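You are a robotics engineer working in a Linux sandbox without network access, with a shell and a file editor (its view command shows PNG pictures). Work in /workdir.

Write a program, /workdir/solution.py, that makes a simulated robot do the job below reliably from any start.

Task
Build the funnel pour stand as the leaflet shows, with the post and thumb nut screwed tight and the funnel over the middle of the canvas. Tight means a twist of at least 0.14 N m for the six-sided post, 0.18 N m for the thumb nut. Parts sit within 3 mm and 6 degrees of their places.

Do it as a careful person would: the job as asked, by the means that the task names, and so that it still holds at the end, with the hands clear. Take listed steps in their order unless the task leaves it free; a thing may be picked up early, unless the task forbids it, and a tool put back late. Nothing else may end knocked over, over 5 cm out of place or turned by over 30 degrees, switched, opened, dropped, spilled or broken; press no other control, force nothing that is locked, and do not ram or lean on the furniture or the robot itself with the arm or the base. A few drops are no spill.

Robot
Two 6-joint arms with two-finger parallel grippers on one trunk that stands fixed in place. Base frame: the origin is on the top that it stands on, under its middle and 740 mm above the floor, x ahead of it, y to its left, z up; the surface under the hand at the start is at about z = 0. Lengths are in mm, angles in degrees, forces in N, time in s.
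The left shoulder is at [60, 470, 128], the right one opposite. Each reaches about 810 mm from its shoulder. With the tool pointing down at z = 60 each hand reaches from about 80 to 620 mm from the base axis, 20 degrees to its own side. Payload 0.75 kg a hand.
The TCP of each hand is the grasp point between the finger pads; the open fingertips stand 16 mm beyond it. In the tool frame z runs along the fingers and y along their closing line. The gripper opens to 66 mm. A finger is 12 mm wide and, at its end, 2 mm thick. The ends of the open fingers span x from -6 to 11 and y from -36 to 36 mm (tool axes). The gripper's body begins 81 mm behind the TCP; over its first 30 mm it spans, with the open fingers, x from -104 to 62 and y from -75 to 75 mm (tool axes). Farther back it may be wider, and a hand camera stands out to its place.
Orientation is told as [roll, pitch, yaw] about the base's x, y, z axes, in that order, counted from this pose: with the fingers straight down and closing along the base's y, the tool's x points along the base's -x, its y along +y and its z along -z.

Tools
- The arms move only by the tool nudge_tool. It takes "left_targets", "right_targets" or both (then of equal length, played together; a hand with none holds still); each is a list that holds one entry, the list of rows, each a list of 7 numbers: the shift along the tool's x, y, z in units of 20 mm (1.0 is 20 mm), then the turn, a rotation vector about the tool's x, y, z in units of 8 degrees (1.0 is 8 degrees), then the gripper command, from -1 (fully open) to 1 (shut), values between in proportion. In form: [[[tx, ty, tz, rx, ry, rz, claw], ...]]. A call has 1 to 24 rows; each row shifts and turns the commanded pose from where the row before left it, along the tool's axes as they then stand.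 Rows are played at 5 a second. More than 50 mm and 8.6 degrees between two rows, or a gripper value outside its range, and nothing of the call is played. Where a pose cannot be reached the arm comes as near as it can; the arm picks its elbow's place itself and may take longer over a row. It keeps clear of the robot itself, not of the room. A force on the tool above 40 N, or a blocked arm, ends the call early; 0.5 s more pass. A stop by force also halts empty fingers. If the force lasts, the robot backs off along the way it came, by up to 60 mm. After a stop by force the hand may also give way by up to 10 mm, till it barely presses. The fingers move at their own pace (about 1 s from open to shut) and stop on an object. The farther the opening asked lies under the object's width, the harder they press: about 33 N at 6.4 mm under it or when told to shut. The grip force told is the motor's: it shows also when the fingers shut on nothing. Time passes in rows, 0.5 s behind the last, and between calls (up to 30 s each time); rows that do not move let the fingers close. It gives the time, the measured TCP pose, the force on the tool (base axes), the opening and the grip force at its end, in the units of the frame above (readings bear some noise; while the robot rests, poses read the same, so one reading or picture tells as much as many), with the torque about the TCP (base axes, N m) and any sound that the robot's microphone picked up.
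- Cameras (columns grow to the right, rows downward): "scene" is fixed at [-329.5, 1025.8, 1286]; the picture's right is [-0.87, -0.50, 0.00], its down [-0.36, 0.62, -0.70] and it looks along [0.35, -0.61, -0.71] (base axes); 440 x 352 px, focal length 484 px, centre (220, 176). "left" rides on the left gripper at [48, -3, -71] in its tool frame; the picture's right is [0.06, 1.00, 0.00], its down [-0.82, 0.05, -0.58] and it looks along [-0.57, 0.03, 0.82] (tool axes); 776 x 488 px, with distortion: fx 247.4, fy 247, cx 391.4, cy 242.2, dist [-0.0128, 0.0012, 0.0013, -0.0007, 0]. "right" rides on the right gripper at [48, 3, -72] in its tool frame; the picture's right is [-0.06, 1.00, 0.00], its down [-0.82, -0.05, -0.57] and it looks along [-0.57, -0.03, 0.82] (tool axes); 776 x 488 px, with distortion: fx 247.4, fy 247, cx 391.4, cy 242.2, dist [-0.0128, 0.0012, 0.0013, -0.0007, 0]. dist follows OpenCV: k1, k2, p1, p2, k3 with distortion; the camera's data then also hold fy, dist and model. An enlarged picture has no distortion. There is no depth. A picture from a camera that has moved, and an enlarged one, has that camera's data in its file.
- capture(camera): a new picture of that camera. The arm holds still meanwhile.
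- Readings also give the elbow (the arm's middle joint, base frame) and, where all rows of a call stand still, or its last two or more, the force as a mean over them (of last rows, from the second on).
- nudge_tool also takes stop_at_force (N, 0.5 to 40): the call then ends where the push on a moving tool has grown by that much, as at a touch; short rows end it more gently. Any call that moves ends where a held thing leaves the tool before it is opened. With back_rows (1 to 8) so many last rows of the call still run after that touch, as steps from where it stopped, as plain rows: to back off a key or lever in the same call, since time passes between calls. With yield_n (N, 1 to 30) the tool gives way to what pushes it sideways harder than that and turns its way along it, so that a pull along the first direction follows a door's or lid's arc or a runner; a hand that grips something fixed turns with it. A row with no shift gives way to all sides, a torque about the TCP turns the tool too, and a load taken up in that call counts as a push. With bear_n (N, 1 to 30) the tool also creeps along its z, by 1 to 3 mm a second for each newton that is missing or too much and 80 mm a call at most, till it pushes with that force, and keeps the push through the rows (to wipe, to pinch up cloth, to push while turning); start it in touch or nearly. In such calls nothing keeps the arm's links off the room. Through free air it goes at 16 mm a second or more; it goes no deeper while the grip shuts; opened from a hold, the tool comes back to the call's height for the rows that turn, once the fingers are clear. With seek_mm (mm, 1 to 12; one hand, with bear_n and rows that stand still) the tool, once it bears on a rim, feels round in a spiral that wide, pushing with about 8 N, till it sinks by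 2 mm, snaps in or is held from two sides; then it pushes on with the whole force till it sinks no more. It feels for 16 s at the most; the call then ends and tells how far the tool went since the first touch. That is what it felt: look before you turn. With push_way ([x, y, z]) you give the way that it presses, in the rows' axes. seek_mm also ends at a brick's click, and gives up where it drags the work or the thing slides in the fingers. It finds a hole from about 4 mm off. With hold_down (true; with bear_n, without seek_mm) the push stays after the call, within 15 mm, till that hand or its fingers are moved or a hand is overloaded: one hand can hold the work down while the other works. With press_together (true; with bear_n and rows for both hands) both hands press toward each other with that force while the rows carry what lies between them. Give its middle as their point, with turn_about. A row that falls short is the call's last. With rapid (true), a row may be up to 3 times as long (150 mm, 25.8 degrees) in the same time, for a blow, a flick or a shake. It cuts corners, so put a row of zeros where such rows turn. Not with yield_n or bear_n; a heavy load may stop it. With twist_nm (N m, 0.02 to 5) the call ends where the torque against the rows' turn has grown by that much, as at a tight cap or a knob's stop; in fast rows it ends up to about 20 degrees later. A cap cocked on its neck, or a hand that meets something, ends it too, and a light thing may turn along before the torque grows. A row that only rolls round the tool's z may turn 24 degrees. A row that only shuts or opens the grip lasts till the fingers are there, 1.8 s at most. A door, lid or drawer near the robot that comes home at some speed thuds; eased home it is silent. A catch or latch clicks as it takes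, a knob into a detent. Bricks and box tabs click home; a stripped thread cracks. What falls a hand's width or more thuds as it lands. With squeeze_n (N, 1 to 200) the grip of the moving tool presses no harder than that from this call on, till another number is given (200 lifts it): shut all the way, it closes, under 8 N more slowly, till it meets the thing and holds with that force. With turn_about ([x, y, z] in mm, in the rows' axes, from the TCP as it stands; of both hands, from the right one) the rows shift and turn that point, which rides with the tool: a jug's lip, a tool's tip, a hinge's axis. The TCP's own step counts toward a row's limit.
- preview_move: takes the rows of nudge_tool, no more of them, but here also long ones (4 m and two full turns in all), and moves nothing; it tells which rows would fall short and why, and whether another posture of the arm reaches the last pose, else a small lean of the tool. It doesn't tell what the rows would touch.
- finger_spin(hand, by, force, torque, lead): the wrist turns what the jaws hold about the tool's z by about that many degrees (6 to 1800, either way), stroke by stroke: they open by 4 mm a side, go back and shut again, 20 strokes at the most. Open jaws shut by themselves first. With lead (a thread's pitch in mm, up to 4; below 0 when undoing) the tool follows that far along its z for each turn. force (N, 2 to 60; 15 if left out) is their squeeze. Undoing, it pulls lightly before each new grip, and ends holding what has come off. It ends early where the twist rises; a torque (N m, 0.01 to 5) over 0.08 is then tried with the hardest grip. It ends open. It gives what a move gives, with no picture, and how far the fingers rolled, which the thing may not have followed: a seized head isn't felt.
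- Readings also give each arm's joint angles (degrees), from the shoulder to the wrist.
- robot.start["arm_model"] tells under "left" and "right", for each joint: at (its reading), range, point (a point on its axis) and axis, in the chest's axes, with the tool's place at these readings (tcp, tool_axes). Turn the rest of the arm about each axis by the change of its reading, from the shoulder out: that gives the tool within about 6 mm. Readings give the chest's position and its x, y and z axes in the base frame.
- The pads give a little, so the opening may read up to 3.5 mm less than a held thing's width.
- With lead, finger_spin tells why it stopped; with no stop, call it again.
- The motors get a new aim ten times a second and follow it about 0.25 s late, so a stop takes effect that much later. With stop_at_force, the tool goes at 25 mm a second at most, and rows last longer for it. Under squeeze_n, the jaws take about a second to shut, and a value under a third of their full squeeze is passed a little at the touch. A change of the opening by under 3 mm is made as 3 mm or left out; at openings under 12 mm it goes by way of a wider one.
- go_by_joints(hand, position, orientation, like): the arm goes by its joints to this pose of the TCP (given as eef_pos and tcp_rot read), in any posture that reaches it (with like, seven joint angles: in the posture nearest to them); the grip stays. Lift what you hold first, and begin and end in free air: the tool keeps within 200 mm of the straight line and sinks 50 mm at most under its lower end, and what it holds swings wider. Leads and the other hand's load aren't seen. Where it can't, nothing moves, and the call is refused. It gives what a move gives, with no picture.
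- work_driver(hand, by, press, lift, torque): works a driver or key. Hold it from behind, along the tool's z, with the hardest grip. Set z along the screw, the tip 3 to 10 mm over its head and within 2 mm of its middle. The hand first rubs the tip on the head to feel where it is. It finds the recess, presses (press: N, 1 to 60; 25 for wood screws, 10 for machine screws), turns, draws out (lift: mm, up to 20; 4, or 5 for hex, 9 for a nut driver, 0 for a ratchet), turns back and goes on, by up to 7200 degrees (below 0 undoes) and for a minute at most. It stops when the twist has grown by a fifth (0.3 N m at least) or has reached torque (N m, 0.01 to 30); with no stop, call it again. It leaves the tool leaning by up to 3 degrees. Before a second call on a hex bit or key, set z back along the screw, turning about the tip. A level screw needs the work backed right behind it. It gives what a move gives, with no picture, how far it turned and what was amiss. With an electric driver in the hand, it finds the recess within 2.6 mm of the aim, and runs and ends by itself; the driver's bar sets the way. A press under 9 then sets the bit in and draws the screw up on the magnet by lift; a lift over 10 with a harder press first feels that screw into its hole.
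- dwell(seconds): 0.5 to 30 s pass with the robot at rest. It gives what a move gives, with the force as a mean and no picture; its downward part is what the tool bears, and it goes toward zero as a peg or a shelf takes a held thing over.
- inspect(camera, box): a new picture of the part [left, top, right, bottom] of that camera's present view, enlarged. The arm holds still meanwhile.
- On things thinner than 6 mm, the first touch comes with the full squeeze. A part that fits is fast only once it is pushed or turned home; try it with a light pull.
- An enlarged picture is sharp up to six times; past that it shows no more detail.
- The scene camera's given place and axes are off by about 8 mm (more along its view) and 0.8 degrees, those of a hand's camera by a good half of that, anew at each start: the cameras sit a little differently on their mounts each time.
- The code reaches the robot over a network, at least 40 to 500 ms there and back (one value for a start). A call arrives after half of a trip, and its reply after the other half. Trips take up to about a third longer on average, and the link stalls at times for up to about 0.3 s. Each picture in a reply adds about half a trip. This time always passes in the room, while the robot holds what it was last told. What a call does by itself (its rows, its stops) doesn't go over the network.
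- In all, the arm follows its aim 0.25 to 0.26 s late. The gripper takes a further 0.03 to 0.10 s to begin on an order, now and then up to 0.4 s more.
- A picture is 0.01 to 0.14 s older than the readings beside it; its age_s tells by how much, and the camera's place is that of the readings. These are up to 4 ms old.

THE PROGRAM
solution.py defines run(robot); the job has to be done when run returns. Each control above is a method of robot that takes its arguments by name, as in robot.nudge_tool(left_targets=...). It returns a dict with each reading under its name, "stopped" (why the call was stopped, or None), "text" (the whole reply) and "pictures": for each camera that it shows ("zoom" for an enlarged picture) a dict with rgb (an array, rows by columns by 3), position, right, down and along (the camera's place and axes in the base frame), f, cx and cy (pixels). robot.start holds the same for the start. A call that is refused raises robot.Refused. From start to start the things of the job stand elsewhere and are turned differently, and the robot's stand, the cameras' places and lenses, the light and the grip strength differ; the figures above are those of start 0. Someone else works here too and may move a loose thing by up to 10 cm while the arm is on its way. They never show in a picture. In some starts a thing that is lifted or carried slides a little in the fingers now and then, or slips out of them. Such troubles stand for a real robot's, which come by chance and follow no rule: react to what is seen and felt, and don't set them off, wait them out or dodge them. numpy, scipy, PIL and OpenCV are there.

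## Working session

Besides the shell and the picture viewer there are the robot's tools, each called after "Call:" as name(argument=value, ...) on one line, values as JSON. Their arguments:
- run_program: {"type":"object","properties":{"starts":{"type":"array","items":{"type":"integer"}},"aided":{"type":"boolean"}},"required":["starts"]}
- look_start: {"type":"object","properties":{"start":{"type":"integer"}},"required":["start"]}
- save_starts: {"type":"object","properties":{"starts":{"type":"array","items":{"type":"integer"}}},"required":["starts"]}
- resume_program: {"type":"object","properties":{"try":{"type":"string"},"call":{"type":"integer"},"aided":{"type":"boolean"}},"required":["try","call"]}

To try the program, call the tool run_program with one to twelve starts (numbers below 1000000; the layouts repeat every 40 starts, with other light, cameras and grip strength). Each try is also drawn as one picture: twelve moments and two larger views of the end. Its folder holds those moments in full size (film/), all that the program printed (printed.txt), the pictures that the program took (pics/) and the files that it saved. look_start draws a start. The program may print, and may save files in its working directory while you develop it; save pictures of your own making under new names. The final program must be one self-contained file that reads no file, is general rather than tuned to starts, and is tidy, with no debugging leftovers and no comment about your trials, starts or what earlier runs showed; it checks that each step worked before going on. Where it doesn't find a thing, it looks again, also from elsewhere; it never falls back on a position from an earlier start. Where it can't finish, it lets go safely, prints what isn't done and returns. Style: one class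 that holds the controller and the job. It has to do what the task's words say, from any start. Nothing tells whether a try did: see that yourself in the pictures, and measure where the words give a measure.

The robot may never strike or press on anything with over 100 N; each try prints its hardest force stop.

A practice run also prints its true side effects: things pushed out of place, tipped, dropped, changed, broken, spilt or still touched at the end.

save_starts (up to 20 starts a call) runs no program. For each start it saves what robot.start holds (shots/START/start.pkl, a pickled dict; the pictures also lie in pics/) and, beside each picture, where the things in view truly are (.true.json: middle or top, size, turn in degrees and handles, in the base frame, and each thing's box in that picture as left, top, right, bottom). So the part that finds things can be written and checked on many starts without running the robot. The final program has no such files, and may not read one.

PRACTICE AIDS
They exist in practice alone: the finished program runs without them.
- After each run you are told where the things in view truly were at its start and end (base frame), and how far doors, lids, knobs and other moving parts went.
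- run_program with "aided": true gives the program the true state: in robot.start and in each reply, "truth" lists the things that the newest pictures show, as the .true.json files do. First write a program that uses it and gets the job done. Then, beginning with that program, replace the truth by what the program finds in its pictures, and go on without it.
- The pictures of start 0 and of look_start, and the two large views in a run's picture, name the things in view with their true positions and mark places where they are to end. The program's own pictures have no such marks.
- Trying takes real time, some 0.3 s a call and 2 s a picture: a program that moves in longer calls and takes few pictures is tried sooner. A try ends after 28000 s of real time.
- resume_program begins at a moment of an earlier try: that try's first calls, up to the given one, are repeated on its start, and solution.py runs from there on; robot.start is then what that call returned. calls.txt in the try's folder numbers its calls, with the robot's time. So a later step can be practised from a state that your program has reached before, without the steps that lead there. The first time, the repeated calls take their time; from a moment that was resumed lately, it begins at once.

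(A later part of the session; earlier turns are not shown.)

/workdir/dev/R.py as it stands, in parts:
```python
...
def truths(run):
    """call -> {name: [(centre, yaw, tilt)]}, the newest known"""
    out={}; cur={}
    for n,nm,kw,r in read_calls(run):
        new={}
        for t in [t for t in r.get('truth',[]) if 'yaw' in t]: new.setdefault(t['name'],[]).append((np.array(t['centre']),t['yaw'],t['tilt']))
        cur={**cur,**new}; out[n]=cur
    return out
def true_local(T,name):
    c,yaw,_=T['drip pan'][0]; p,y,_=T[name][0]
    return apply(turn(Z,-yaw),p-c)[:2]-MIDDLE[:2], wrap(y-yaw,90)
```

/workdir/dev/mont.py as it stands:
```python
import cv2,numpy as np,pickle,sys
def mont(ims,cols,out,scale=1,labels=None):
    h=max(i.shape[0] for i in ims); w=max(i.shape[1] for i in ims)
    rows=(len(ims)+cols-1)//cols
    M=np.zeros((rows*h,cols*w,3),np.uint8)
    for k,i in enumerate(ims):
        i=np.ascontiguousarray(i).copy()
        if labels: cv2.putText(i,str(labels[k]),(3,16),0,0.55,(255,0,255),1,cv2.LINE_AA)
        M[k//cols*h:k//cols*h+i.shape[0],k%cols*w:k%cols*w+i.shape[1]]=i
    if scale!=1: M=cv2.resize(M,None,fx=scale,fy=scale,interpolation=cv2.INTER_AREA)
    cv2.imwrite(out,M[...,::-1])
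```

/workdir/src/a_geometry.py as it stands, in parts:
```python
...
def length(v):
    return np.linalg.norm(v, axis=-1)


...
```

View /workdir/pics/a.png

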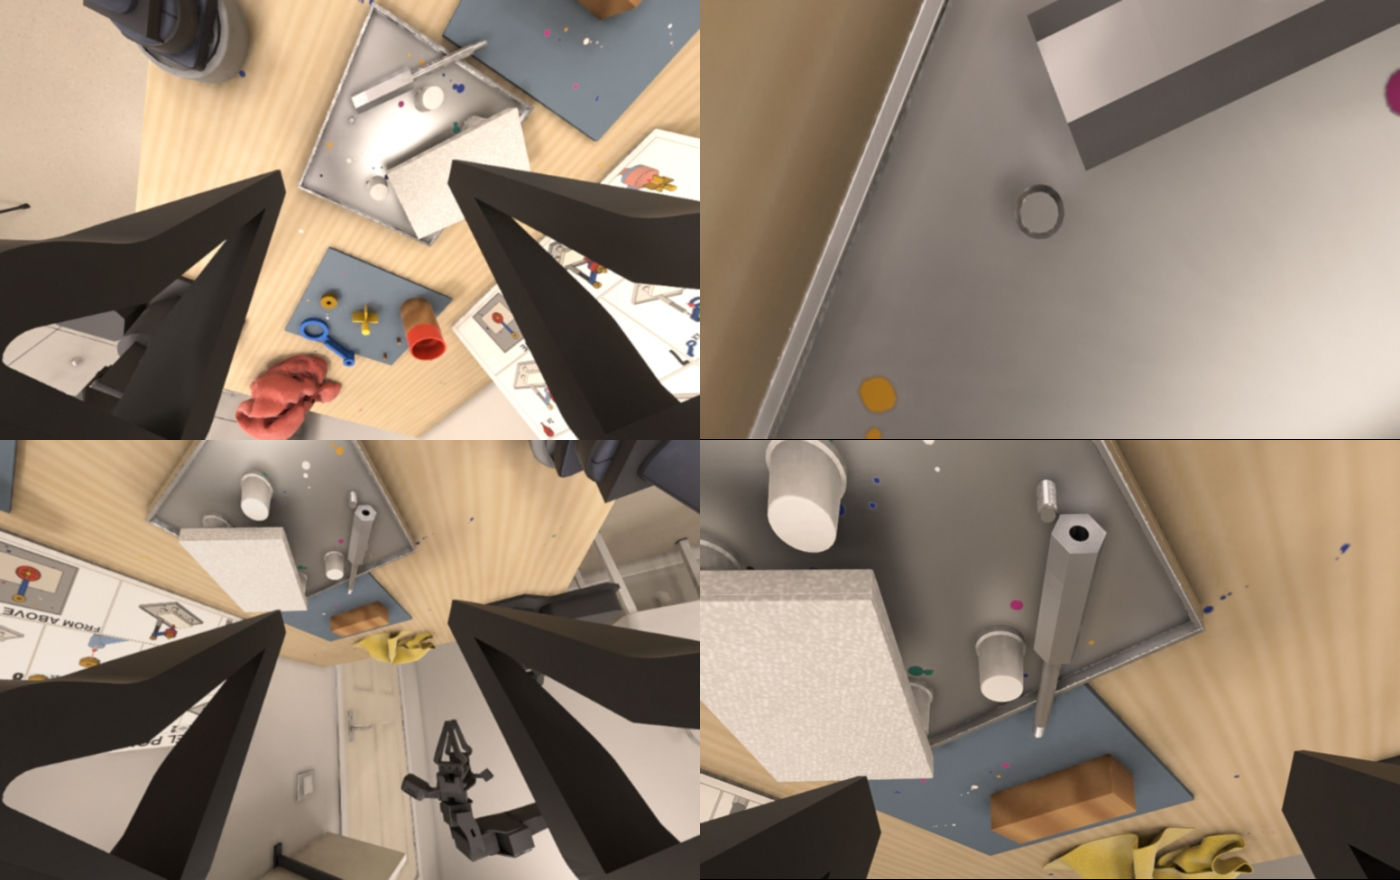

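```bash
cd /workdir
cd dev; ./lg 034_start53 400 900 | grep -v "find \|track_base\|on_seat" | head -70
```

```text
#444    STOP stopped in row 24 (right hand): the torque grew by the amount asked; the commanded pose is
#446    snug True q5 134 T 0.33 F[2.3 9.  4.8] gap 21.3 
#458  STEP 9
#458  install sleeve
#466    plan_move right 1.2 pick [ 374.2 -149.4   42.9] lean 23>-67 place [184.3 -12.3 112.8] lean 22>73  (5s)
#476    insert right sleeve
#482      measure_grip in tool [12.4  0.3 32.5] axis [-38.8  -0.5 -92.2] h-49 0.89 
#492      feel_down True foot [-0.2 -0.2 78.5] 
#496      STOP stopped in row 3 (right hand): it sank and bears again, or is held from two sides; the com ouch: [-0.1, -0.5, -6.9]
#496      feel_down True foot [ 0.1  0.4 45.1] 
#498      feel_down True foot [ 0.1 -0.2  0.1] 
#499      lower True miss [ 0.4  1.5 -0. ] F[-1.1  0.8 10. ] gap 17.8 
#510  STEP 10
#510  install ring arm
#518    plan_move right 0.2 pick [ 345.  -296.6   28. ] lean 0>89 place [185.8 -12.4 148.8] lean 0>118  
#530    insert right ring arm
#535      measure_grip in tool [ 0.7  0.3 20.2] axis [  -0.5   -0.5 -100. ] h-180 0.88 
#549      feel_down True foot [-0.1  0.4 28.9] 
#552      lower True miss [-0.   0.8 -0. ] F[ 1.9  6.1 11.6] gap 23.1 
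#564  STEP 11
#564  install nut
#573    plan_move right 0.0 pick [ 205.8 -239.    26.1] lean 0>11 place [185.  -10.9 174.2] lean 0>44  
#582    insert right nut
#587      measure_grip in tool [-0.5 -0.  17.6] axis [   0.3    1.8 -100. ] h-27 0.85 
#598      feel_down True foot [-0.1 -0.2  0.2] 
#599      lower True miss [-0.1 -0.3  0.1] F[ 3.2 11.5  4. ] gap 29.0 
#611  tighten nut
#682    STOP stopped in row 16 (right hand): the torque grew by the amount asked; the commanded pose is
#684    snug True q5 22 T 0.30 F[1.2 3.1 1.6] gap 26.9 
#696  STEP 12
#702  gauge ring arm [-0.4  0.7  0.9  0.6] 0.79 
#702  ring_offset 8.57 
#702  shove 15.0
#713  = left from [282.   28.2 144. ] lean 0>-41 by [  4.7 -15.    0. ] got [  4.4 -14.4  -0. ] 
#716  tighten nut
#728    snug True q5 -113 T 0.31 F[ 1.2  0.6 -1.6] gap 26.9 
#738  gauge ring arm [-0.6  1.2  0.7 -7.9] 0.77 
#738  ring_offset 0.04 
#738  STEP 13
#738  install funnel
#747    plan_move right 2.3 pick [ 127.9 -177.7   34.9] lean 44>4 place [284.8  11.6 152.2] lean 23>57  
#758    insert right funnel
#765      measure_grip in tool [24.   0.2 62.2] axis [-37.7  -0.  -92.6] h-178 0.79 
#777      feel_down True foot [ 0.4  0.6 20.2] 
#779      lower True miss [ 1.4 -0.6  1.1] F[0.6 0.7 7.4] gap 53.5 
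#791  STEP 14
#791  install divider
#800    plan_move right 0.2 pick [ 284.6 -201.5   50.8] lean 7>-155 place [286.1  11.9 182.1] lean 8>55  
#810    insert right divider
#815      measure_grip in tool [ 5.2  0.  41.2] axis [-12.9   0.4 -99.2] h-45 0.79 
#826      feel_down True foot [-0.6  0.3 16.3] 
#828      lower True miss [ 0.2  0.1 -0.6] F[ 8.9 19.9  5.5] gap 12.9 
#840  STEP 15
#840  install_canvas 1.6
#844    gauge canvas [ 0.5 -0.  -0.4 -0. ] 0.78 
#848  gauge ring arm [-1.1  2.3  0.2 -7.6] | funnel [-1.3 -0.6  0.7  2.4] 0.75 
#848  ring_offset -0.83 
#848  install divider
#856  STEP 16
#857  END t=1521 cpu=128 mem=314
```

Call:
run_program(starts=[54,55,56,57,59,60,61,62], aided=true)

```text
start 54: the program ran to its end; ended at 1696 s after 964 calls; force stops 0; side effects: none; picture: runs/035_start54/film.png
truly, at the start (base frame, mm): drip pan middle [349.0, 12.0, 11.0], turned -90.0 degrees; canvas riser middle [398.0, 230.0, 21.0], turned -35.0 degrees; canvas riser middle [451.0, 332.0, 21.0], turned 7.0 degrees; canvas riser middle [272.0, 189.0, 21.0], turned 15.0 degrees; canvas riser middle [379.0, 156.0, 19.0], turned 41.0 degrees; small canvas middle [329.0, 277.0, 49.0], turned -93.0 degrees; spacer sleeve middle [454.0, -261.0, 31.0], turned -101.0 degrees; ring arm middle [380.0, -334.0, 16.0], turned -1.0 degrees; pouring funnel middle [471.0, -129.0, 23.0], turned 43.0 degrees; funnel divider middle [329.0, -189.0, 28.0], turned -106.0 degrees; six-sided post middle [455.0, -335.0, 82.0], turned 90.0 degrees; thumb nut middle [188.0, -192.0, 8.0], turned -171.0 degrees; funnel board middle [365.0, -255.0, 31.0], turned -90.0 degrees; riser board middle [369.0, 275.0, 21.0], turned -93.0 degrees; funnel stand leaflet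 middle [640.0, 0.0, 133.0], turned -92.0 degrees; red painting t-shirt middle [306.0, -529.0, 35.0], its own corners (two of the hem, then the upper outer ends) [[247.0, -553.0, 1.0], [297.0, -506.0, 1.0], [412.0, -539.0, 1.0], [331.0, -568.0, 1.0]], the middle of its top edge [322.0, -550.0, 77.0], 17% lying open
truly, at the end (base frame, mm): drip pan middle [195.0, -14.0, 11.0], turned -98.0 degrees; canvas riser middle [143.0, 53.0, 23.0], turned 60.0 degrees; canvas riser middle [126.0, -64.0, 23.0], turned -130.0 degrees; canvas riser middle [197.0, -75.0, 23.0], turned 52.0 degrees; small canvas middle [172.0, -11.0, 46.0], turned 81.0 degrees; spacer sleeve middle [275.0, -25.0, 101.0], turned 41.0 degrees; ring arm middle [215.0, -17.0, 136.0], turned -98.0 degrees; pouring funnel middle [172.0, -10.0, 121.0], turned -48.0 degrees; funnel divider middle [172.0, -10.0, 159.0], turned -10.0 degrees; six-sided post middle [275.0, -26.0, 84.0], turned 36.0 degrees; thumb nut middle [275.0, -26.0, 154.0], turned 130.0 degrees; riser board middle [369.0, 275.0, 21.0], turned -93.0 degrees; red painting t-shirt middle [306.0, -529.0, 35.0], its own corners (two of the hem, then the upper outer ends) [[247.0, -553.0, 1.0], [297.0, -506.0, 1.0], [412.0, -539.0, 1.0], [331.0, -568.0, 1.0]], the middle of its top edge [322.0, -550.0, 77.0], 17% lying open; funnel board middle [363.0, -255.0, 31.0], turned -91.0 degrees; yellow towel middle [335.0, 536.0, 22.0], its own corners [[279.0, 581.0, 1.0], [241.0, 496.0, 28.0], [267.0, 469.0, 1.0], [474.0, 474.0, 3.0]], 28% lying open
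Setback: there is no room for the hand
The stand is built.

start 55: the program ran to its end; ended at 2024 s after 1001 calls; force stops 0; side effects: none; picture: runs/035_start55/film.png
truly, at the start (base frame, mm): drip pan middle [301.0, 17.0, 11.0], turned -93.0 degrees; canvas riser middle [404.0, 406.0, 15.0], turned 123.0 degrees; canvas riser middle [405.0, 304.0, 21.0], turned 90.0 degrees; canvas riser middle [405.0, 246.0, 21.0], turned 90.0 degrees; canvas riser middle [250.0, 166.0, 21.0], turned 175.0 degrees; small canvas middle [275.0, 275.0, 49.0], turned -90.0 degrees; spacer sleeve middle [468.0, -313.0, 9.0], turned -100.0 degrees; ring arm middle [285.0, -300.0, 16.0], turned -90.0 degrees; pouring funnel middle [390.0, -195.0, 49.0], turned 90.0 degrees; funnel divider middle [203.0, -137.0, 26.0], turned 113.0 degrees; six-sided post middle [405.0, -335.0, 82.0], turned 90.0 degrees; thumb nut middle [202.0, -240.0, 14.0], turned -174.0 degrees; funnel board middle [315.0, -255.0, 31.0], turned -90.0 degrees; riser board middle [315.0, 275.0, 21.0], turned -90.0 degrees; funnel stand leaflet middle [571.0, 11.0, 133.0], turned -86.0 degrees; red painting t-shirt middle [256.0, -529.0, 35.0], its own corners (two of the hem, then the upper outer ends) [[197.0, -553.0, 1.0], [247.0, -506.0, 1.0], [362.0, -539.0, 1.0], [281.0, -568.0, 1.0]], the middle of its top edge [272.0, -550.0, 77.0], 17% lying open
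truly, at the end (base frame, mm): drip pan middle [222.0, 0.0, 11.0], turned -112.0 degrees; canvas riser middle [254.0, 51.0, 23.0], turned -168.0 degrees; canvas riser middle [210.0, -60.0, 23.0], turned -49.0 degrees; canvas riser middle [143.0, -33.0, 23.0], turned 9.0 degrees; small canvas middle [198.0, 8.0, 46.0], turned 68.0 degrees; spacer sleeve middle [296.0, -29.0, 101.0], turned -30.0 degrees; ring arm middle [240.0, -7.0, 136.0], turned -111.0 degrees; pouring funnel middle [199.0, 10.0, 121.0], turned 131.0 degrees; funnel divider middle [199.0, 9.0, 159.0], turned -112.0 degrees; six-sided post middle [296.0, -29.0, 84.0], turned -37.0 degrees; thumb nut middle [296.0, -29.0, 154.0], turned 130.0 degrees; riser board middle [315.0, 275.0, 21.0], turned -90.0 degrees; red painting t-shirt middle [256.0, -529.0, 35.0], its own corners (two of the hem, then the upper outer ends) [[197.0, -553.0, 1.0], [247.0, -506.0, 1.0], [362.0, -539.0, 1.0], [281.0, -568.0, 1.0]], the middle of its top edge [272.0, -550.0, 77.0], 17% lying open; funnel board middle [313.0, -255.0, 31.0], turned -91.0 degrees; yellow towel middle [285.0, 536.0, 22.0], its own corners [[229.0, 581.0, 1.0], [191.0, 496.0, 28.0], [217.0, 469.0, 1.0], [424.0, 474.0, 3.0]], 28% lying open
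The stand is built.

start 56: the program ran to its end; ended at 1818 s after 938 calls; force stops 11, the hardest at 40 N; side effects: none; picture: runs/035_start56/film.png
truly, at the start (base frame, mm): drip pan middle [224.0, 5.0, 11.0], turned 82.0 degrees; canvas riser middle [292.0, 171.0, 21.0], turned 153.0 degrees; canvas riser middle [355.0, 229.0, 21.0], turned -117.0 degrees; canvas riser middle [415.0, 210.0, 21.0], turned -164.0 degrees; canvas riser middle [347.0, 172.0, 21.0], turned 59.0 degrees; small canvas middle [275.0, 275.0, 49.0], turned -90.0 degrees; spacer sleeve middle [337.0, -212.0, 31.0], turned -75.0 degrees; ring arm middle [285.0, -300.0, 16.0], turned -90.0 degrees; pouring funnel middle [390.0, -195.0, 49.0], turned 90.0 degrees; funnel divider middle [272.0, -206.0, 28.0], turned -167.0 degrees; six-sided post middle [405.0, -335.0, 82.0], turned 90.0 degrees; thumb nut middle [149.0, -275.0, 8.0], turned 16.0 degrees; riser board middle [315.0, 275.0, 21.0], turned -90.0 degrees; funnel stand leaflet middle [573.0, 53.0, 133.0], turned -90.0 degrees; funnel board middle [315.0, -255.0, 31.0], turned -90.0 degrees; red painting t-shirt middle [256.0, -529.0, 35.0], its own corners (two of the hem, then the upper outer ends) [[197.0, -553.0, 1.0], [247.0, -506.0, 1.0], [362.0, -539.0, 1.0], [281.0, -568.0, 1.0]], the middle of its top edge [272.0, -550.0, 77.0], 17% lying open
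truly, at the end (base frame, mm): drip pan middle [273.0, 6.0, 11.0], turned 100.0 degrees; canvas riser middle [323.0, 75.0, 23.0], turned 17.0 degrees; canvas riser middle [343.0, -44.0, 23.0], turned 23.0 degrees; canvas riser middle [272.0, -55.0, 23.0], turned 11.0 degrees; canvas riser middle [252.0, 63.0, 23.0], turned -119.0 degrees; small canvas middle [297.0, 11.0, 46.0], turned 99.0 degrees; spacer sleeve middle [194.0, -7.0, 101.0], turned -22.0 degrees; ring arm middle [253.0, 2.0, 136.0], turned 99.0 degrees; pouring funnel middle [297.0, 9.0, 121.0], turned 20.0 degrees; funnel divider middle [297.0, 8.0, 158.0], turned -172.0 degrees; six-sided post middle [194.0, -8.0, 84.0], turned -20.0 degrees; thumb nut middle [194.0, -8.0, 154.0], turned -38.0 degrees; riser board middle [315.0, 275.0, 21.0], turned -90.0 degrees; red painting t-shirt middle [256.0, -529.0, 35.0], its own corners (two of the hem, then the upper outer ends) [[197.0, -553.0, 1.0], [247.0, -506.0, 1.0], [362.0, -539.0, 1.0], [281.0, -568.0, 1.0]], the middle of its top edge [272.0, -550.0, 77.0], 17% lying open; funnel board middle [312.0, -256.0, 31.0], turned -91.0 degrees; yellow towel middle [285.0, 536.0, 22.0], its own corners [[229.0, 581.0, 1.0], [191.0, 496.0, 28.0], [217.0, 469.0, 1.0], [424.0, 474.0, 3.0]], 28% lying open
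The stand is built.

start 57: the program ran to its end; ended at 1829 s after 1004 calls; force stops 0; side effects: none; picture: runs/035_start57/film.png
truly, at the start (base frame, mm): drip pan middle [231.0, -54.0, 11.0], turned -84.0 degrees; canvas riser middle [342.0, 121.0, 21.0], turned 45.0 degrees; canvas riser middle [383.0, 309.0, 21.0], turned -148.0 degrees; canvas riser middle [396.0, 187.0, 21.0], turned -50.0 degrees; canvas riser middle [210.0, 128.0, 21.0], turned 57.0 degrees; small canvas middle [279.0, 218.0, 49.0], turned -86.0 degrees; spacer sleeve middle [417.0, -346.0, 31.0], turned -36.0 degrees; ring arm middle [295.0, -336.0, 16.0], turned -96.0 degrees; pouring funnel middle [454.0, -234.0, 22.0], turned 79.0 degrees; funnel divider middle [285.0, -257.0, 28.0], turned -2.0 degrees; six-sided post middle [405.0, -385.0, 82.0], turned 90.0 degrees; thumb nut middle [224.0, -256.0, 14.0], turned -6.0 degrees; funnel board middle [315.0, -305.0, 31.0], turned -90.0 degrees; riser board middle [319.0, 221.0, 21.0], turned -86.0 degrees; funnel stand leaflet middle [595.0, -29.0, 133.0], turned -90.0 degrees; red painting t-shirt middle [256.0, -579.0, 35.0], its own corners (two of the hem, then the upper outer ends) [[197.0, -603.0, 1.0], [247.0, -556.0, 1.0], [362.0, -589.0, 1.0], [281.0, -618.0, 1.0]], the middle of its top edge [272.0, -600.0, 77.0], 17% lying open
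truly, at the end (base frame, mm): drip pan middle [191.0, -26.0, 11.0], turned -97.0 degrees; canvas riser middle [123.0, -78.0, 23.0], turned 20.0 degrees; canvas riser middle [194.0, -86.0, 23.0], turned 92.0 degrees; canvas riser middle [210.0, 32.0, 23.0], turned 17.0 degrees; canvas riser middle [138.0, 41.0, 23.0], turned 123.0 degrees; small canvas middle [166.0, -24.0, 46.0], turned 82.0 degrees; spacer sleeve middle [271.0, -35.0, 101.0], turned 131.0 degrees; ring arm middle [211.0, -28.0, 136.0], turned -98.0 degrees; pouring funnel middle [167.0, -22.0, 121.0], turned 82.0 degrees; funnel divider middle [167.0, -22.0, 158.0], turned -8.0 degrees; six-sided post middle [271.0, -36.0, 84.0], turned 157.0 degrees; thumb nut middle [271.0, -36.0, 154.0], turned -162.0 degrees; yellow towel middle [285.0, 486.0, 22.0], its own corners [[229.0, 531.0, 1.0], [191.0, 446.0, 28.0], [217.0, 419.0, 1.0], [424.0, 424.0, 3.0]], 28% lying open; funnel board middle [312.0, -305.0, 31.0], turned -90.0 degrees; riser board middle [319.0, 220.0, 21.0], turned -86.0 degrees; red painting t-shirt middle [256.0, -579.0, 35.0], its own corners (two of the hem, then the upper outer ends) [[197.0, -603.0, 1.0], [247.0, -556.0, 1.0], [362.0, -589.0, 1.0], [281.0, -618.0, 1.0]], the middle of its top edge [272.0, -600.0, 77.0], 17% lying open
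The stand is built.

start 59: the program ran to its end; ended at 1875 s after 927 calls; force stops 0; side effects: none; picture: runs/035_start59/film.png
truly, at the start (base frame, mm): drip pan middle [374.0, 46.0, 11.0], turned -178.0 degrees; canvas riser middle [462.0, 418.0, 21.0], turned 90.0 degrees; canvas riser middle [411.0, 231.0, 21.0], turned 179.0 degrees; canvas riser middle [463.0, 302.0, 21.0], turned 90.0 degrees; canvas riser middle [463.0, 244.0, 21.0], turned 90.0 degrees; small canvas middle [333.0, 330.0, 49.0], turned -90.0 degrees; spacer sleeve middle [416.0, -304.0, 31.0], turned -55.0 degrees; ring arm middle [335.0, -250.0, 16.0], turned -90.0 degrees; pouring funnel middle [440.0, -145.0, 49.0], turned 90.0 degrees; funnel divider middle [289.0, -159.0, 28.0], turned 29.0 degrees; six-sided post middle [455.0, -285.0, 82.0], turned 90.0 degrees; thumb nut middle [200.0, -219.0, 8.0], turned -9.0 degrees; funnel board middle [365.0, -205.0, 31.0], turned -90.0 degrees; riser board middle [373.0, 331.0, 21.0], turned -90.0 degrees; funnel stand leaflet middle [637.0, 79.0, 133.0], turned -88.0 degrees; red painting t-shirt middle [306.0, -479.0, 35.0], its own corners (two of the hem, then the upper outer ends) [[247.0, -503.0, 1.0], [297.0, -456.0, 1.0], [412.0, -489.0, 1.0], [331.0, -518.0, 1.0]], the middle of its top edge [322.0, -500.0, 77.0], 17% lying open
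truly, at the end (base frame, mm): drip pan middle [223.0, 28.0, 11.0], turned -177.0 degrees; canvas riser middle [284.0, 20.0, 23.0], turned 137.0 degrees; canvas riser middle [164.0, 13.0, 23.0], turned 54.0 degrees; small canvas middle [222.0, 52.0, 46.0], turned 3.0 degrees; spacer sleeve middle [228.0, -53.0, 101.0], turned 70.0 degrees; ring arm middle [225.0, 8.0, 136.0], turned -177.0 degrees; pouring funnel middle [223.0, 52.0, 121.0], turned 170.0 degrees; funnel divider middle [224.0, 53.0, 158.0], turned -87.0 degrees; six-sided post middle [228.0, -52.0, 84.0], turned -27.0 degrees; thumb nut middle [228.0, -52.0, 154.0], turned 179.0 degrees; red painting t-shirt middle [306.0, -479.0, 35.0], its own corners (two of the hem, then the upper outer ends) [[247.0, -503.0, 1.0], [297.0, -456.0, 1.0], [412.0, -489.0, 1.0], [331.0, -518.0, 1.0]], the middle of its top edge [322.0, -500.0, 77.0], 17% lying open; riser board middle [373.0, 328.0, 21.0], turned -89.0 degrees; funnel board middle [364.0, -205.0, 31.0], turned -90.0 degrees; yellow towel middle [335.0, 586.0, 22.0], its own corners [[279.0, 631.0, 1.0], [241.0, 546.0, 28.0], [267.0, 519.0, 1.0], [474.0, 524.0, 3.0]], 28% lying open
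Setback: the post isn't down
The stand is built.

start 60: the program ran to its end; ended at 1819 s after 971 calls; force stops 0; side effects: none; picture: runs/035_start60/film.png
truly, at the start (base frame, mm): drip pan middle [309.0, 14.0, 11.0], turned -96.0 degrees; canvas riser middle [413.0, 411.0, 15.0], turned 110.0 degrees; canvas riser middle [200.0, 239.0, 21.0], turned 79.0 degrees; canvas riser middle [405.0, 246.0, 21.0], turned 90.0 degrees; canvas riser middle [358.0, 205.0, 21.0], turned -94.0 degrees; small canvas middle [275.0, 275.0, 49.0], turned -90.0 degrees; spacer sleeve middle [475.0, -250.0, 9.0], turned -92.0 degrees; ring arm middle [287.0, -295.0, 16.0], turned 81.0 degrees; pouring funnel middle [390.0, -195.0, 49.0], turned 90.0 degrees; funnel divider middle [302.0, -147.0, 28.0], turned -3.0 degrees; six-sided post middle [405.0, -335.0, 82.0], turned 90.0 degrees; thumb nut middle [137.0, -191.0, 8.0], turned 11.0 degrees; funnel board middle [315.0, -255.0, 31.0], turned -90.0 degrees; riser board middle [315.0, 275.0, 21.0], turned -90.0 degrees; funnel stand leaflet middle [579.0, 17.0, 133.0], turned -86.0 degrees; red painting t-shirt middle [256.0, -529.0, 35.0], its own corners (two of the hem, then the upper outer ends) [[196.0, -553.0, 1.0], [247.0, -506.0, 1.0], [362.0, -540.0, 1.0], [280.0, -568.0, 1.0]], the middle of its top edge [272.0, -550.0, 77.0], 17% lying open
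truly, at the end (base frame, mm): drip pan middle [186.0, -23.0, 11.0], turned -99.0 degrees; canvas riser middle [188.0, -83.0, 23.0], turned -119.0 degrees; canvas riser middle [117.0, -73.0, 23.0], turned -2.0 degrees; canvas riser middle [205.0, 35.0, 23.0], turned 131.0 degrees; canvas riser middle [135.0, 45.0, 23.0], turned -176.0 degrees; small canvas middle [162.0, -19.0, 46.0], turned 82.0 degrees; spacer sleeve middle [265.0, -35.0, 101.0], turned -124.0 degrees; ring arm middle [206.0, -25.0, 136.0], turned -99.0 degrees; pouring funnel middle [162.0, -19.0, 121.0], turned -31.0 degrees; funnel divider middle [163.0, -20.0, 159.0], turned 81.0 degrees; six-sided post middle [265.0, -35.0, 84.0], turned -143.0 degrees; thumb nut middle [265.0, -35.0, 154.0], turned -48.0 degrees; riser board middle [315.0, 275.0, 21.0], turned -90.0 degrees; red painting t-shirt middle [256.0, -529.0, 35.0], its own corners (two of the hem, then the upper outer ends) [[196.0, -553.0, 1.0], [247.0, -506.0, 1.0], [362.0, -540.0, 1.0], [280.0, -568.0, 1.0]], the middle of its top edge [272.0, -550.0, 77.0], 17% lying open; funnel board middle [314.0, -258.0, 31.0], turned -90.0 degrees; yellow towel middle [285.0, 536.0, 22.0], its own corners [[229.0, 580.0, 1.0], [191.0, 496.0, 28.0], [217.0, 469.0, 1.0], [425.0, 474.0, 3.0]], 28% lying open
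Setback: the post isn't down
The stand is built.

start 61: the program ran to its end; ended at 1870 s after 951 calls; force stops 1, the hardest at 40 N; side effects: none; picture: runs/035_start61/film.png
truly, at the start (base frame, mm): drip pan middle [332.0, -48.0, 11.0], turned -84.0 degrees; canvas riser middle [405.0, 305.0, 21.0], turned 0.0 degrees; canvas riser middle [268.0, 129.0, 21.0], turned 1.0 degrees; canvas riser middle [389.0, 217.0, 21.0], turned -64.0 degrees; canvas riser middle [413.0, 128.0, 21.0], turned 90.0 degrees; small canvas middle [284.0, 216.0, 49.0], turned -90.0 degrees; spacer sleeve middle [437.0, -339.0, 31.0], turned -60.0 degrees; ring arm middle [277.0, -362.0, 16.0], turned -174.0 degrees; pouring funnel middle [390.0, -245.0, 49.0], turned 90.0 degrees; funnel divider middle [299.0, -215.0, 28.0], turned 109.0 degrees; six-sided post middle [405.0, -385.0, 82.0], turned 90.0 degrees; thumb nut middle [173.0, -272.0, 8.0], turned -38.0 degrees; riser board middle [324.0, 216.0, 21.0], turned -90.0 degrees; funnel board middle [315.0, -305.0, 31.0], turned -90.0 degrees; funnel stand leaflet middle [585.0, -86.0, 133.0], turned -89.0 degrees; red painting t-shirt middle [256.0, -579.0, 35.0], its own corners (two of the hem, then the upper outer ends) [[196.0, -603.0, 1.0], [247.0, -556.0, 1.0], [362.0, -590.0, 1.0], [280.0, -618.0, 1.0]], the middle of its top edge [272.0, -600.0, 77.0], 17% lying open
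truly, at the end (base frame, mm): drip pan middle [207.0, -25.0, 11.0], turned -101.0 degrees; canvas riser middle [206.0, -86.0, 23.0], turned 34.0 degrees; canvas riser middle [136.0, -71.0, 23.0], turned 17.0 degrees; canvas riser middle [159.0, 45.0, 23.0], turned -116.0 degrees; canvas riser middle [229.0, 32.0, 23.0], turned 162.0 degrees; small canvas middle [183.0, -19.0, 46.0], turned 79.0 degrees; spacer sleeve middle [285.0, -41.0, 101.0], turned 129.0 degrees; ring arm middle [226.0, -29.0, 136.0], turned -101.0 degrees; pouring funnel middle [182.0, -20.0, 121.0], turned 57.0 degrees; funnel divider middle [182.0, -20.0, 158.0], turned -102.0 degrees; six-sided post middle [285.0, -40.0, 84.0], turned 34.0 degrees; thumb nut middle [285.0, -40.0, 154.0], turned 87.0 degrees; yellow towel middle [285.0, 486.0, 22.0], its own corners [[229.0, 530.0, 1.0], [191.0, 446.0, 28.0], [217.0, 419.0, 1.0], [425.0, 424.0, 3.0]], 28% lying open; funnel board middle [313.0, -305.0, 31.0], turned -90.0 degrees; riser board middle [324.0, 216.0, 21.0], turned -90.0 degrees; red painting t-shirt middle [256.0, -579.0, 35.0], its own corners (two of the hem, then the upper outer ends) [[196.0, -603.0, 1.0], [247.0, -556.0, 1.0], [362.0, -590.0, 1.0], [280.0, -618.0, 1.0]], the middle of its top edge [272.0, -600.0, 77.0], 17% lying open
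The stand is built.

start 62: the program ran to its end; ended at 1574 s after 920 calls; force stops 0; side effects: none; picture: runs/035_start62/film.png
truly, at the start (base frame, mm): drip pan middle [293.0, -42.0, 11.0], turned -88.0 degrees; canvas riser middle [350.0, 108.0, 19.0], turned 37.0 degrees; canvas riser middle [402.0, 305.0, 21.0], turned 65.0 degrees; canvas riser middle [273.0, 125.0, 21.0], turned -71.0 degrees; canvas riser middle [364.0, 198.0, 21.0], turned 77.0 degrees; small canvas middle [284.0, 221.0, 49.0], turned -85.0 degrees; spacer sleeve middle [484.0, -400.0, 9.0], turned -88.0 degrees; ring arm middle [285.0, -350.0, 16.0], turned -90.0 degrees; pouring funnel middle [455.0, -271.0, 22.0], turned -56.0 degrees; funnel divider middle [334.0, -252.0, 28.0], turned 114.0 degrees; six-sided post middle [405.0, -385.0, 82.0], turned 90.0 degrees; thumb nut middle [146.0, -278.0, 8.0], turned -18.0 degrees; funnel board middle [315.0, -305.0, 31.0], turned -90.0 degrees; riser board middle [324.0, 225.0, 21.0], turned -85.0 degrees; funnel stand leaflet middle [597.0, -40.0, 133.0], turned -89.0 degrees; red painting t-shirt middle [256.0, -579.0, 35.0], its own corners (two of the hem, then the upper outer ends) [[196.0, -603.0, 1.0], [247.0, -556.0, 1.0], [362.0, -590.0, 1.0], [280.0, -618.0, 1.0]], the middle of its top edge [272.0, -600.0, 77.0], 17% lying open
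truly, at the end (base frame, mm): drip pan middle [210.0, -21.0, 11.0], turned -102.0 degrees; canvas riser middle [209.0, -82.0, 23.0], turned 51.0 degrees; canvas riser middle [139.0, -68.0, 23.0], turned -49.0 degrees; small canvas middle [186.0, -15.0, 46.0], turned -102.0 degrees; spacer sleeve middle [289.0, -37.0, 101.0], turned 38.0 degrees; ring arm middle [230.0, -24.0, 136.0], turned -103.0 degrees; pouring funnel middle [186.0, -16.0, 121.0], turned -7.0 degrees; funnel divider middle [187.0, -16.0, 158.0], turned 168.0 degrees; six-sided post middle [289.0, -38.0, 84.0], turned -27.0 degrees; thumb nut middle [289.0, -38.0, 154.0], turned -47.0 degrees; funnel board middle [313.0, -305.0, 31.0], turned -91.0 degrees; yellow towel middle [285.0, 486.0, 22.0], its own corners [[229.0, 530.0, 1.0], [191.0, 446.0, 28.0], [217.0, 419.0, 1.0], [425.0, 424.0, 3.0]], 28% lying open; riser board middle [324.0, 225.0, 21.0], turned -85.0 degrees; red painting t-shirt middle [256.0, -579.0, 35.0], its own corners (two of the hem, then the upper outer ends) [[196.0, -603.0, 1.0], [247.0, -556.0, 1.0], [362.0, -590.0, 1.0], [280.0, -618.0, 1.0]], the middle of its top edge [272.0, -600.0, 77.0], 17% lying open
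The stand is built.
```

```bash
cd /workdir/dev
ls ../runs/035_start54; cat > ev.py <<'E'
"""ev.py GLOB: end accuracy from the last truths (aided runs)"""
from R import *
import glob,os,sys
for run in sorted(map(os.path.basename,glob.glob('/workdir/runs/'+sys.argv[1]))):
    T=truths(run); t=T[max(T)]
    try:
        c,f,d=(true_local(t,n) for n in('small canvas','pouring funnel','funnel divider'))
        txt=open('/workdir/runs/%s/out.txt'%run).read()
        print(run,'canvas',c[0],'%.0f'%c[1],'funnel',f[0],'f-c %.1f'%length(f[0]-c[0]),'ring %.0f'%true_local(t,'ring arm')[1],'div %.0f'%d[1],'nudges',txt.count('shove 15.0'),'pushes',txt.count('shove 0.0'),'drags',txt.count('shove 200'),'snug',[l.split(' T ')[1][:4] for l in txt.splitlines() if 'snug True' in l])
    except Exception as e: print(run,e)
E
python3 ev.py '035*'; python3 scan.py '03[45]*'; grep -B12 -A6 "no room" ../runs/035_start54/out.txt | cut -c1-160; for s in 59 60; do grep -B9 -A12 "isn't down" ../runs/035_start$s/out.txt | cut -c1-160; done
```

```text
calls.pkl
calls.txt
film
film.png
out.txt
p
pics
printed.txt
snaps.pkl
solution.py
035_start54 canvas [0.2 1.8] -1 funnel [-0.8  1.7] f-c 1.0 ring 0 div -2 nudges 2 pushes 4 drags 2 snug ['0.33', '0.31', '0.31', '0.36']
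035_start55 canvas [ 1.6 -0.2] 0 funnel [-0.7 -0.1] f-c 2.2 ring 1 div 0 nudges 3 pushes 4 drags 2 snug ['0.31', '0.29', '0.30', '0.31', '0.33']
035_start56 canvas [0.8 0.5] -1 funnel [-1.2  0.8] f-c 2.0 ring -1 div -2 nudges 2 pushes 2 drags 2 snug ['0.31', '0.36', '0.29', '0.34']
035_start57 canvas [ 1.1 -0.1] -1 funnel [-1.   0.7] f-c 2.2 ring -1 div -1 nudges 2 pushes 4 drags 1 snug ['0.32', '0.33', '0.34', '0.34']
035_start59 canvas [-0.3  1. ] 0 funnel [-1.3  1. ] f-c 1.0 ring 0 div 0 nudges 1 pushes 2 drags 2 snug ['0.33', '0.29', '0.29', '0.35']
035_start60 canvas [-0.2  0.7] 1 funnel [-0.2  0.7] f-c 0.0 ring 0 div 0 nudges 1 pushes 2 drags 3 snug ['0.32', '0.30', '0.31', '0.32']
035_start61 canvas [-1.3  0.3] 0 funnel [-0.1 -0.5] f-c 1.4 ring 0 div -1 nudges 2 pushes 3 drags 2 snug ['0.35', '0.31', '0.29', '0.33']
035_start62 canvas [-0.9  0.3] 0 funnel [0.1 0.5] f-c 1.0 ring -1 div 0 nudges 1 pushes 2 drags 1 snug ['0.30', '0.31', '0.29']
riser . . . . . . . . . . . . . . . . . . . . . . . . . . . . . . . . . . . . . . Fs .
post . . . . . . . Fs . .
sleeve s . . . . . . . . .
ring arm . s . s . . . . s
nut . . . . F . . . F
funnel . . . . . . . . . .
divider . . . . . . . . .
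#867      track_pan True [198.3 -14.9   0.2] t0 h-99 0.70/0.82 
#867      track_base [174.2 -12.7  86. ] t0 h168 0.59 
#879      feel_down True foot [-0.1 -0.  16.6] 
#881      lower True miss [ 0.   0.4 -1.1] F[ 3.9 19.1  6.1] gap 12.2 
#892    track_pan True [198.1 -15.8   0.4] t0 h-99 0.65/0.92 
#892    find divider [174.4 -13.1 137.8] t0 h-9 0.65/0.68 
#892    on_seat True [-1.1 -0.1 -1.5] 
#892  STEP 15
#892  install_canvas 1.6
#896    track_pan True [197.7 -16.3   0.5] t0 h-99 0.67/0.87 
#896    gauge canvas [ 0.1  1.7  0.9 -0.4] 0.83 
#896    shove 0.0
#896      SETBACK there is no room for the hand
#896  recover
#902    track_pan True [197.5 -16.8   0.1] t1 h-99 0.62/0.61 
#902    place_pan 30.0
#902      plan_pan_place [197.5 -16.8   0.1] t1 h-99 
#902  STEP 15
#902  install_canvas 1.6
#417    find post [230.  -51.5  12. ] t1 h-9 0.61/0.15 (3s)
#417    on_seat True [-1.2 -2.3  5.3] 
#417  tighten post
#422    track_pan True [222.6  26.2   1.1] t0 h-176 0.63/0.84 
#422    confirm [228.6 -53.8  13.9] t0 h-10 0.81 
#463    STOP stopped in row 24 (right hand): the torque grew by the amount asked; the commanded pose is
#465    snug True q5 127 T 0.33 F[-0.3 -1.5 -0.4] gap 20.4 
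#477  track_pan True [224.1  26.2  -0.9] t0 h-176 0.57/0.55 
#477  find post [228.8 -52.1  10. ] t0 h-56 0.65/0.13 (4s)
#477  SETBACK the post isn't down
#477  recover
#484    track_pan True [223.9  26.9  -0.3] t0 h-176 0.70/0.93 
#484    place_pan 30.0
#484      plan_pan_place [223.9  26.9  -0.3] t0 h-176 
#484  STEP 8
#484  install post
#493    track_pan True [223.4  27.2   0.5] t1 h-176 0.59/0.64 
#493    find post [228.5 -52.5   9.7] t1 h-56 0.65/0.14 (3s)
#493    on_seat True [ 0.4 -0.2  0.4] 
#493  tighten post
#498    track_pan True [223.7  26.2   1.4] t0 h-176 0.65/0.87 
#498    confirm [228.6 -53.8   9.7] t0 h-57 0.84 
#454    find post [267.4 -25.9  13. ] t0 h-135 0.65/0.23 (3s)
#454    on_seat True [0.4 0.3 4.2] 
#454  tighten post
#459    track_pan True [187.1 -19.6   0.3] t0 h-95 0.66/0.64 
#459    confirm [267.  -27.2  12.5] t0 h-135 0.83 
#498    STOP stopped in row 23 (right hand): the torque grew by the amount asked; the commanded pose is
#500    snug True q5 119 T 0.32 F[-0.4 -2.4 -0.1] gap 20.2 
#512  track_pan True [187.4 -22.    0.5] t0 h-97 0.67/0.85 
#512  find post [263.3 -32.1  11.2] t1 h-51 0.56/0.14 (3s)
#512  SETBACK the post isn't down
#512  recover
#519    track_pan True [186.5 -23.    0.1] t0 h-97 0.64/0.65 
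#519    place_pan 30.0
#519      plan_pan_place [196.5 -23.    0.1] t0 h-97 
#519  STEP 8
#519  install post
#527    track_pan True [186.7 -22.8   0.2] t0 h-97 0.66/0.75 
#527    find post [266.2 -32.8   8.7] t1 h-51 0.62/0.07 (4s)
#527    on_seat True [0.2 1.  0.5] 
#527  tighten post
#531    track_pan True [187.4 -22.5   0.4] t0 h-97 0.63/0.66 
#531    confirm [267.6 -32.1   8.9] t0 h-51 0.74 
```

```bash
cd /workdir/dev; ./lg 035_start56 60 170 | grep -v "find "| cut -c1-140 | head -50; grep -B4 -A3 "STOP.*force" ../runs/035_start61/out.txt ../runs/034_start52/out.txt -h | cut -c1-160
```

```text
#67       STOP stopped in row 2 (right hand): the force on the tool passed its limit at 40 N (the reading
#69       STOP stopped in row 4 (right hand): the force on the tool passed its limit at 40 N (the reading
#70       STOP stopped in row 5 (right hand): the force on the tool passed its limit at 40 N (the reading
#71       STOP stopped in row 5 (right hand): the force on the tool passed its limit at 40 N (the reading
#72       STOP stopped in row 5 (right hand): the force on the tool passed its limit at 40 N (the reading
#73       STOP stopped in row 5 (right hand): the force on the tool passed its limit at 40 N (the reading
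#74       STOP stopped in row 5 (right hand): the force on the tool passed its limit at 40 N (the reading
#75       STOP stopped in row 5 (right hand): the force on the tool passed its limit at 40 N (the reading
#76       STOP stopped in row 5 (right hand): the force on the tool passed its limit at 40 N (the reading
#77       STOP stopped in row 5 (right hand): the force on the tool passed its limit at 40 N (the reading
#78       STOP stopped in row 5 (right hand): the force on the tool passed its limit at 40 N (the reading
#79     = right from [328.8 -38.1  26. ] lean 0>82 by [48.8 46.1  0. ] got [28.1 46.7  0. ] 
#87     plan_pan_place [266.5  15.   -0.5] t0 h100 
#87     shove 200.0 3.0
#101    = right from [345.8 -73.1  25.6] lean 0>-128 by [28.3 -3.  -0. ] got [29.8 -4.1  0. ] 
#110    plan_pan_place [275.    8.8  -0.9] t0 h99 
#110  STEP 3
#110  install riser
#118    plan_move left 0.0 pick [415.  213.4  30. ] lean 0>119 place [273.9 -52.2  31.1] lean 0>-175  
#127    insert left riser
#132      measure_grip in tool [-0.5  0.3 23.2] axis [  -0.9   -0.5 -100. ] h58 0.80 
#142      feel_down True foot [-0.1  0.3  7.7] 
#143      lower True miss [ 0.3  0.2 -0.4] F[ 1.7 -3.9  6.1] gap 22.7 
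#155    on_seat True [ 0.4 -0.3  0.2] 
#155  STEP 4
#155  install riser
#164    plan_move left 0.0 pick [347.4 175.2  30.3] lean 0>111 place [254.2  66.1  31.8] lean 0>-77  
#57   STEP 2
#57   place_pan
#57     plan_pan_place [205.5 -23.3   0. ] t0 h-99 
#57     shove 200.0 3.0
#70       STOP stopped in row 5 (right hand): the force on the tool passed its limit at 40 N (the reading
#77     = right from [442.4 -76.2  26. ] lean 0>96 by [-93.   -3.1   0. ] got [-99.6  -0.8   0. ] 
#84     track_pan True [236.8 -30.4  -0.9] t0 h-95 0.75/0.89 
#84     plan_pan_place [206.8 -22.4  -0.9] t0 h-100 
--
#57   STEP 2
#57   place_pan
#57     plan_pan_place [266.9  -3.    0. ] t0 h89 
#57     shove 200.0 3.0
#70       STOP stopped in row 5 (right hand): the force on the tool passed its limit at 40 N (the reading
#75       STOP stopped in row 5 (right hand): the arm was blocked; the commanded pose is now the measured
#81     = right from [193.9  17.4  26. ] lean 0>99 by [-34.1  51.7   0. ] got [-28.5  52.3   0. ] 
#89     track_pan True [272.5  -4.1  -0.4] t0 h90 0.73/0.95 
```

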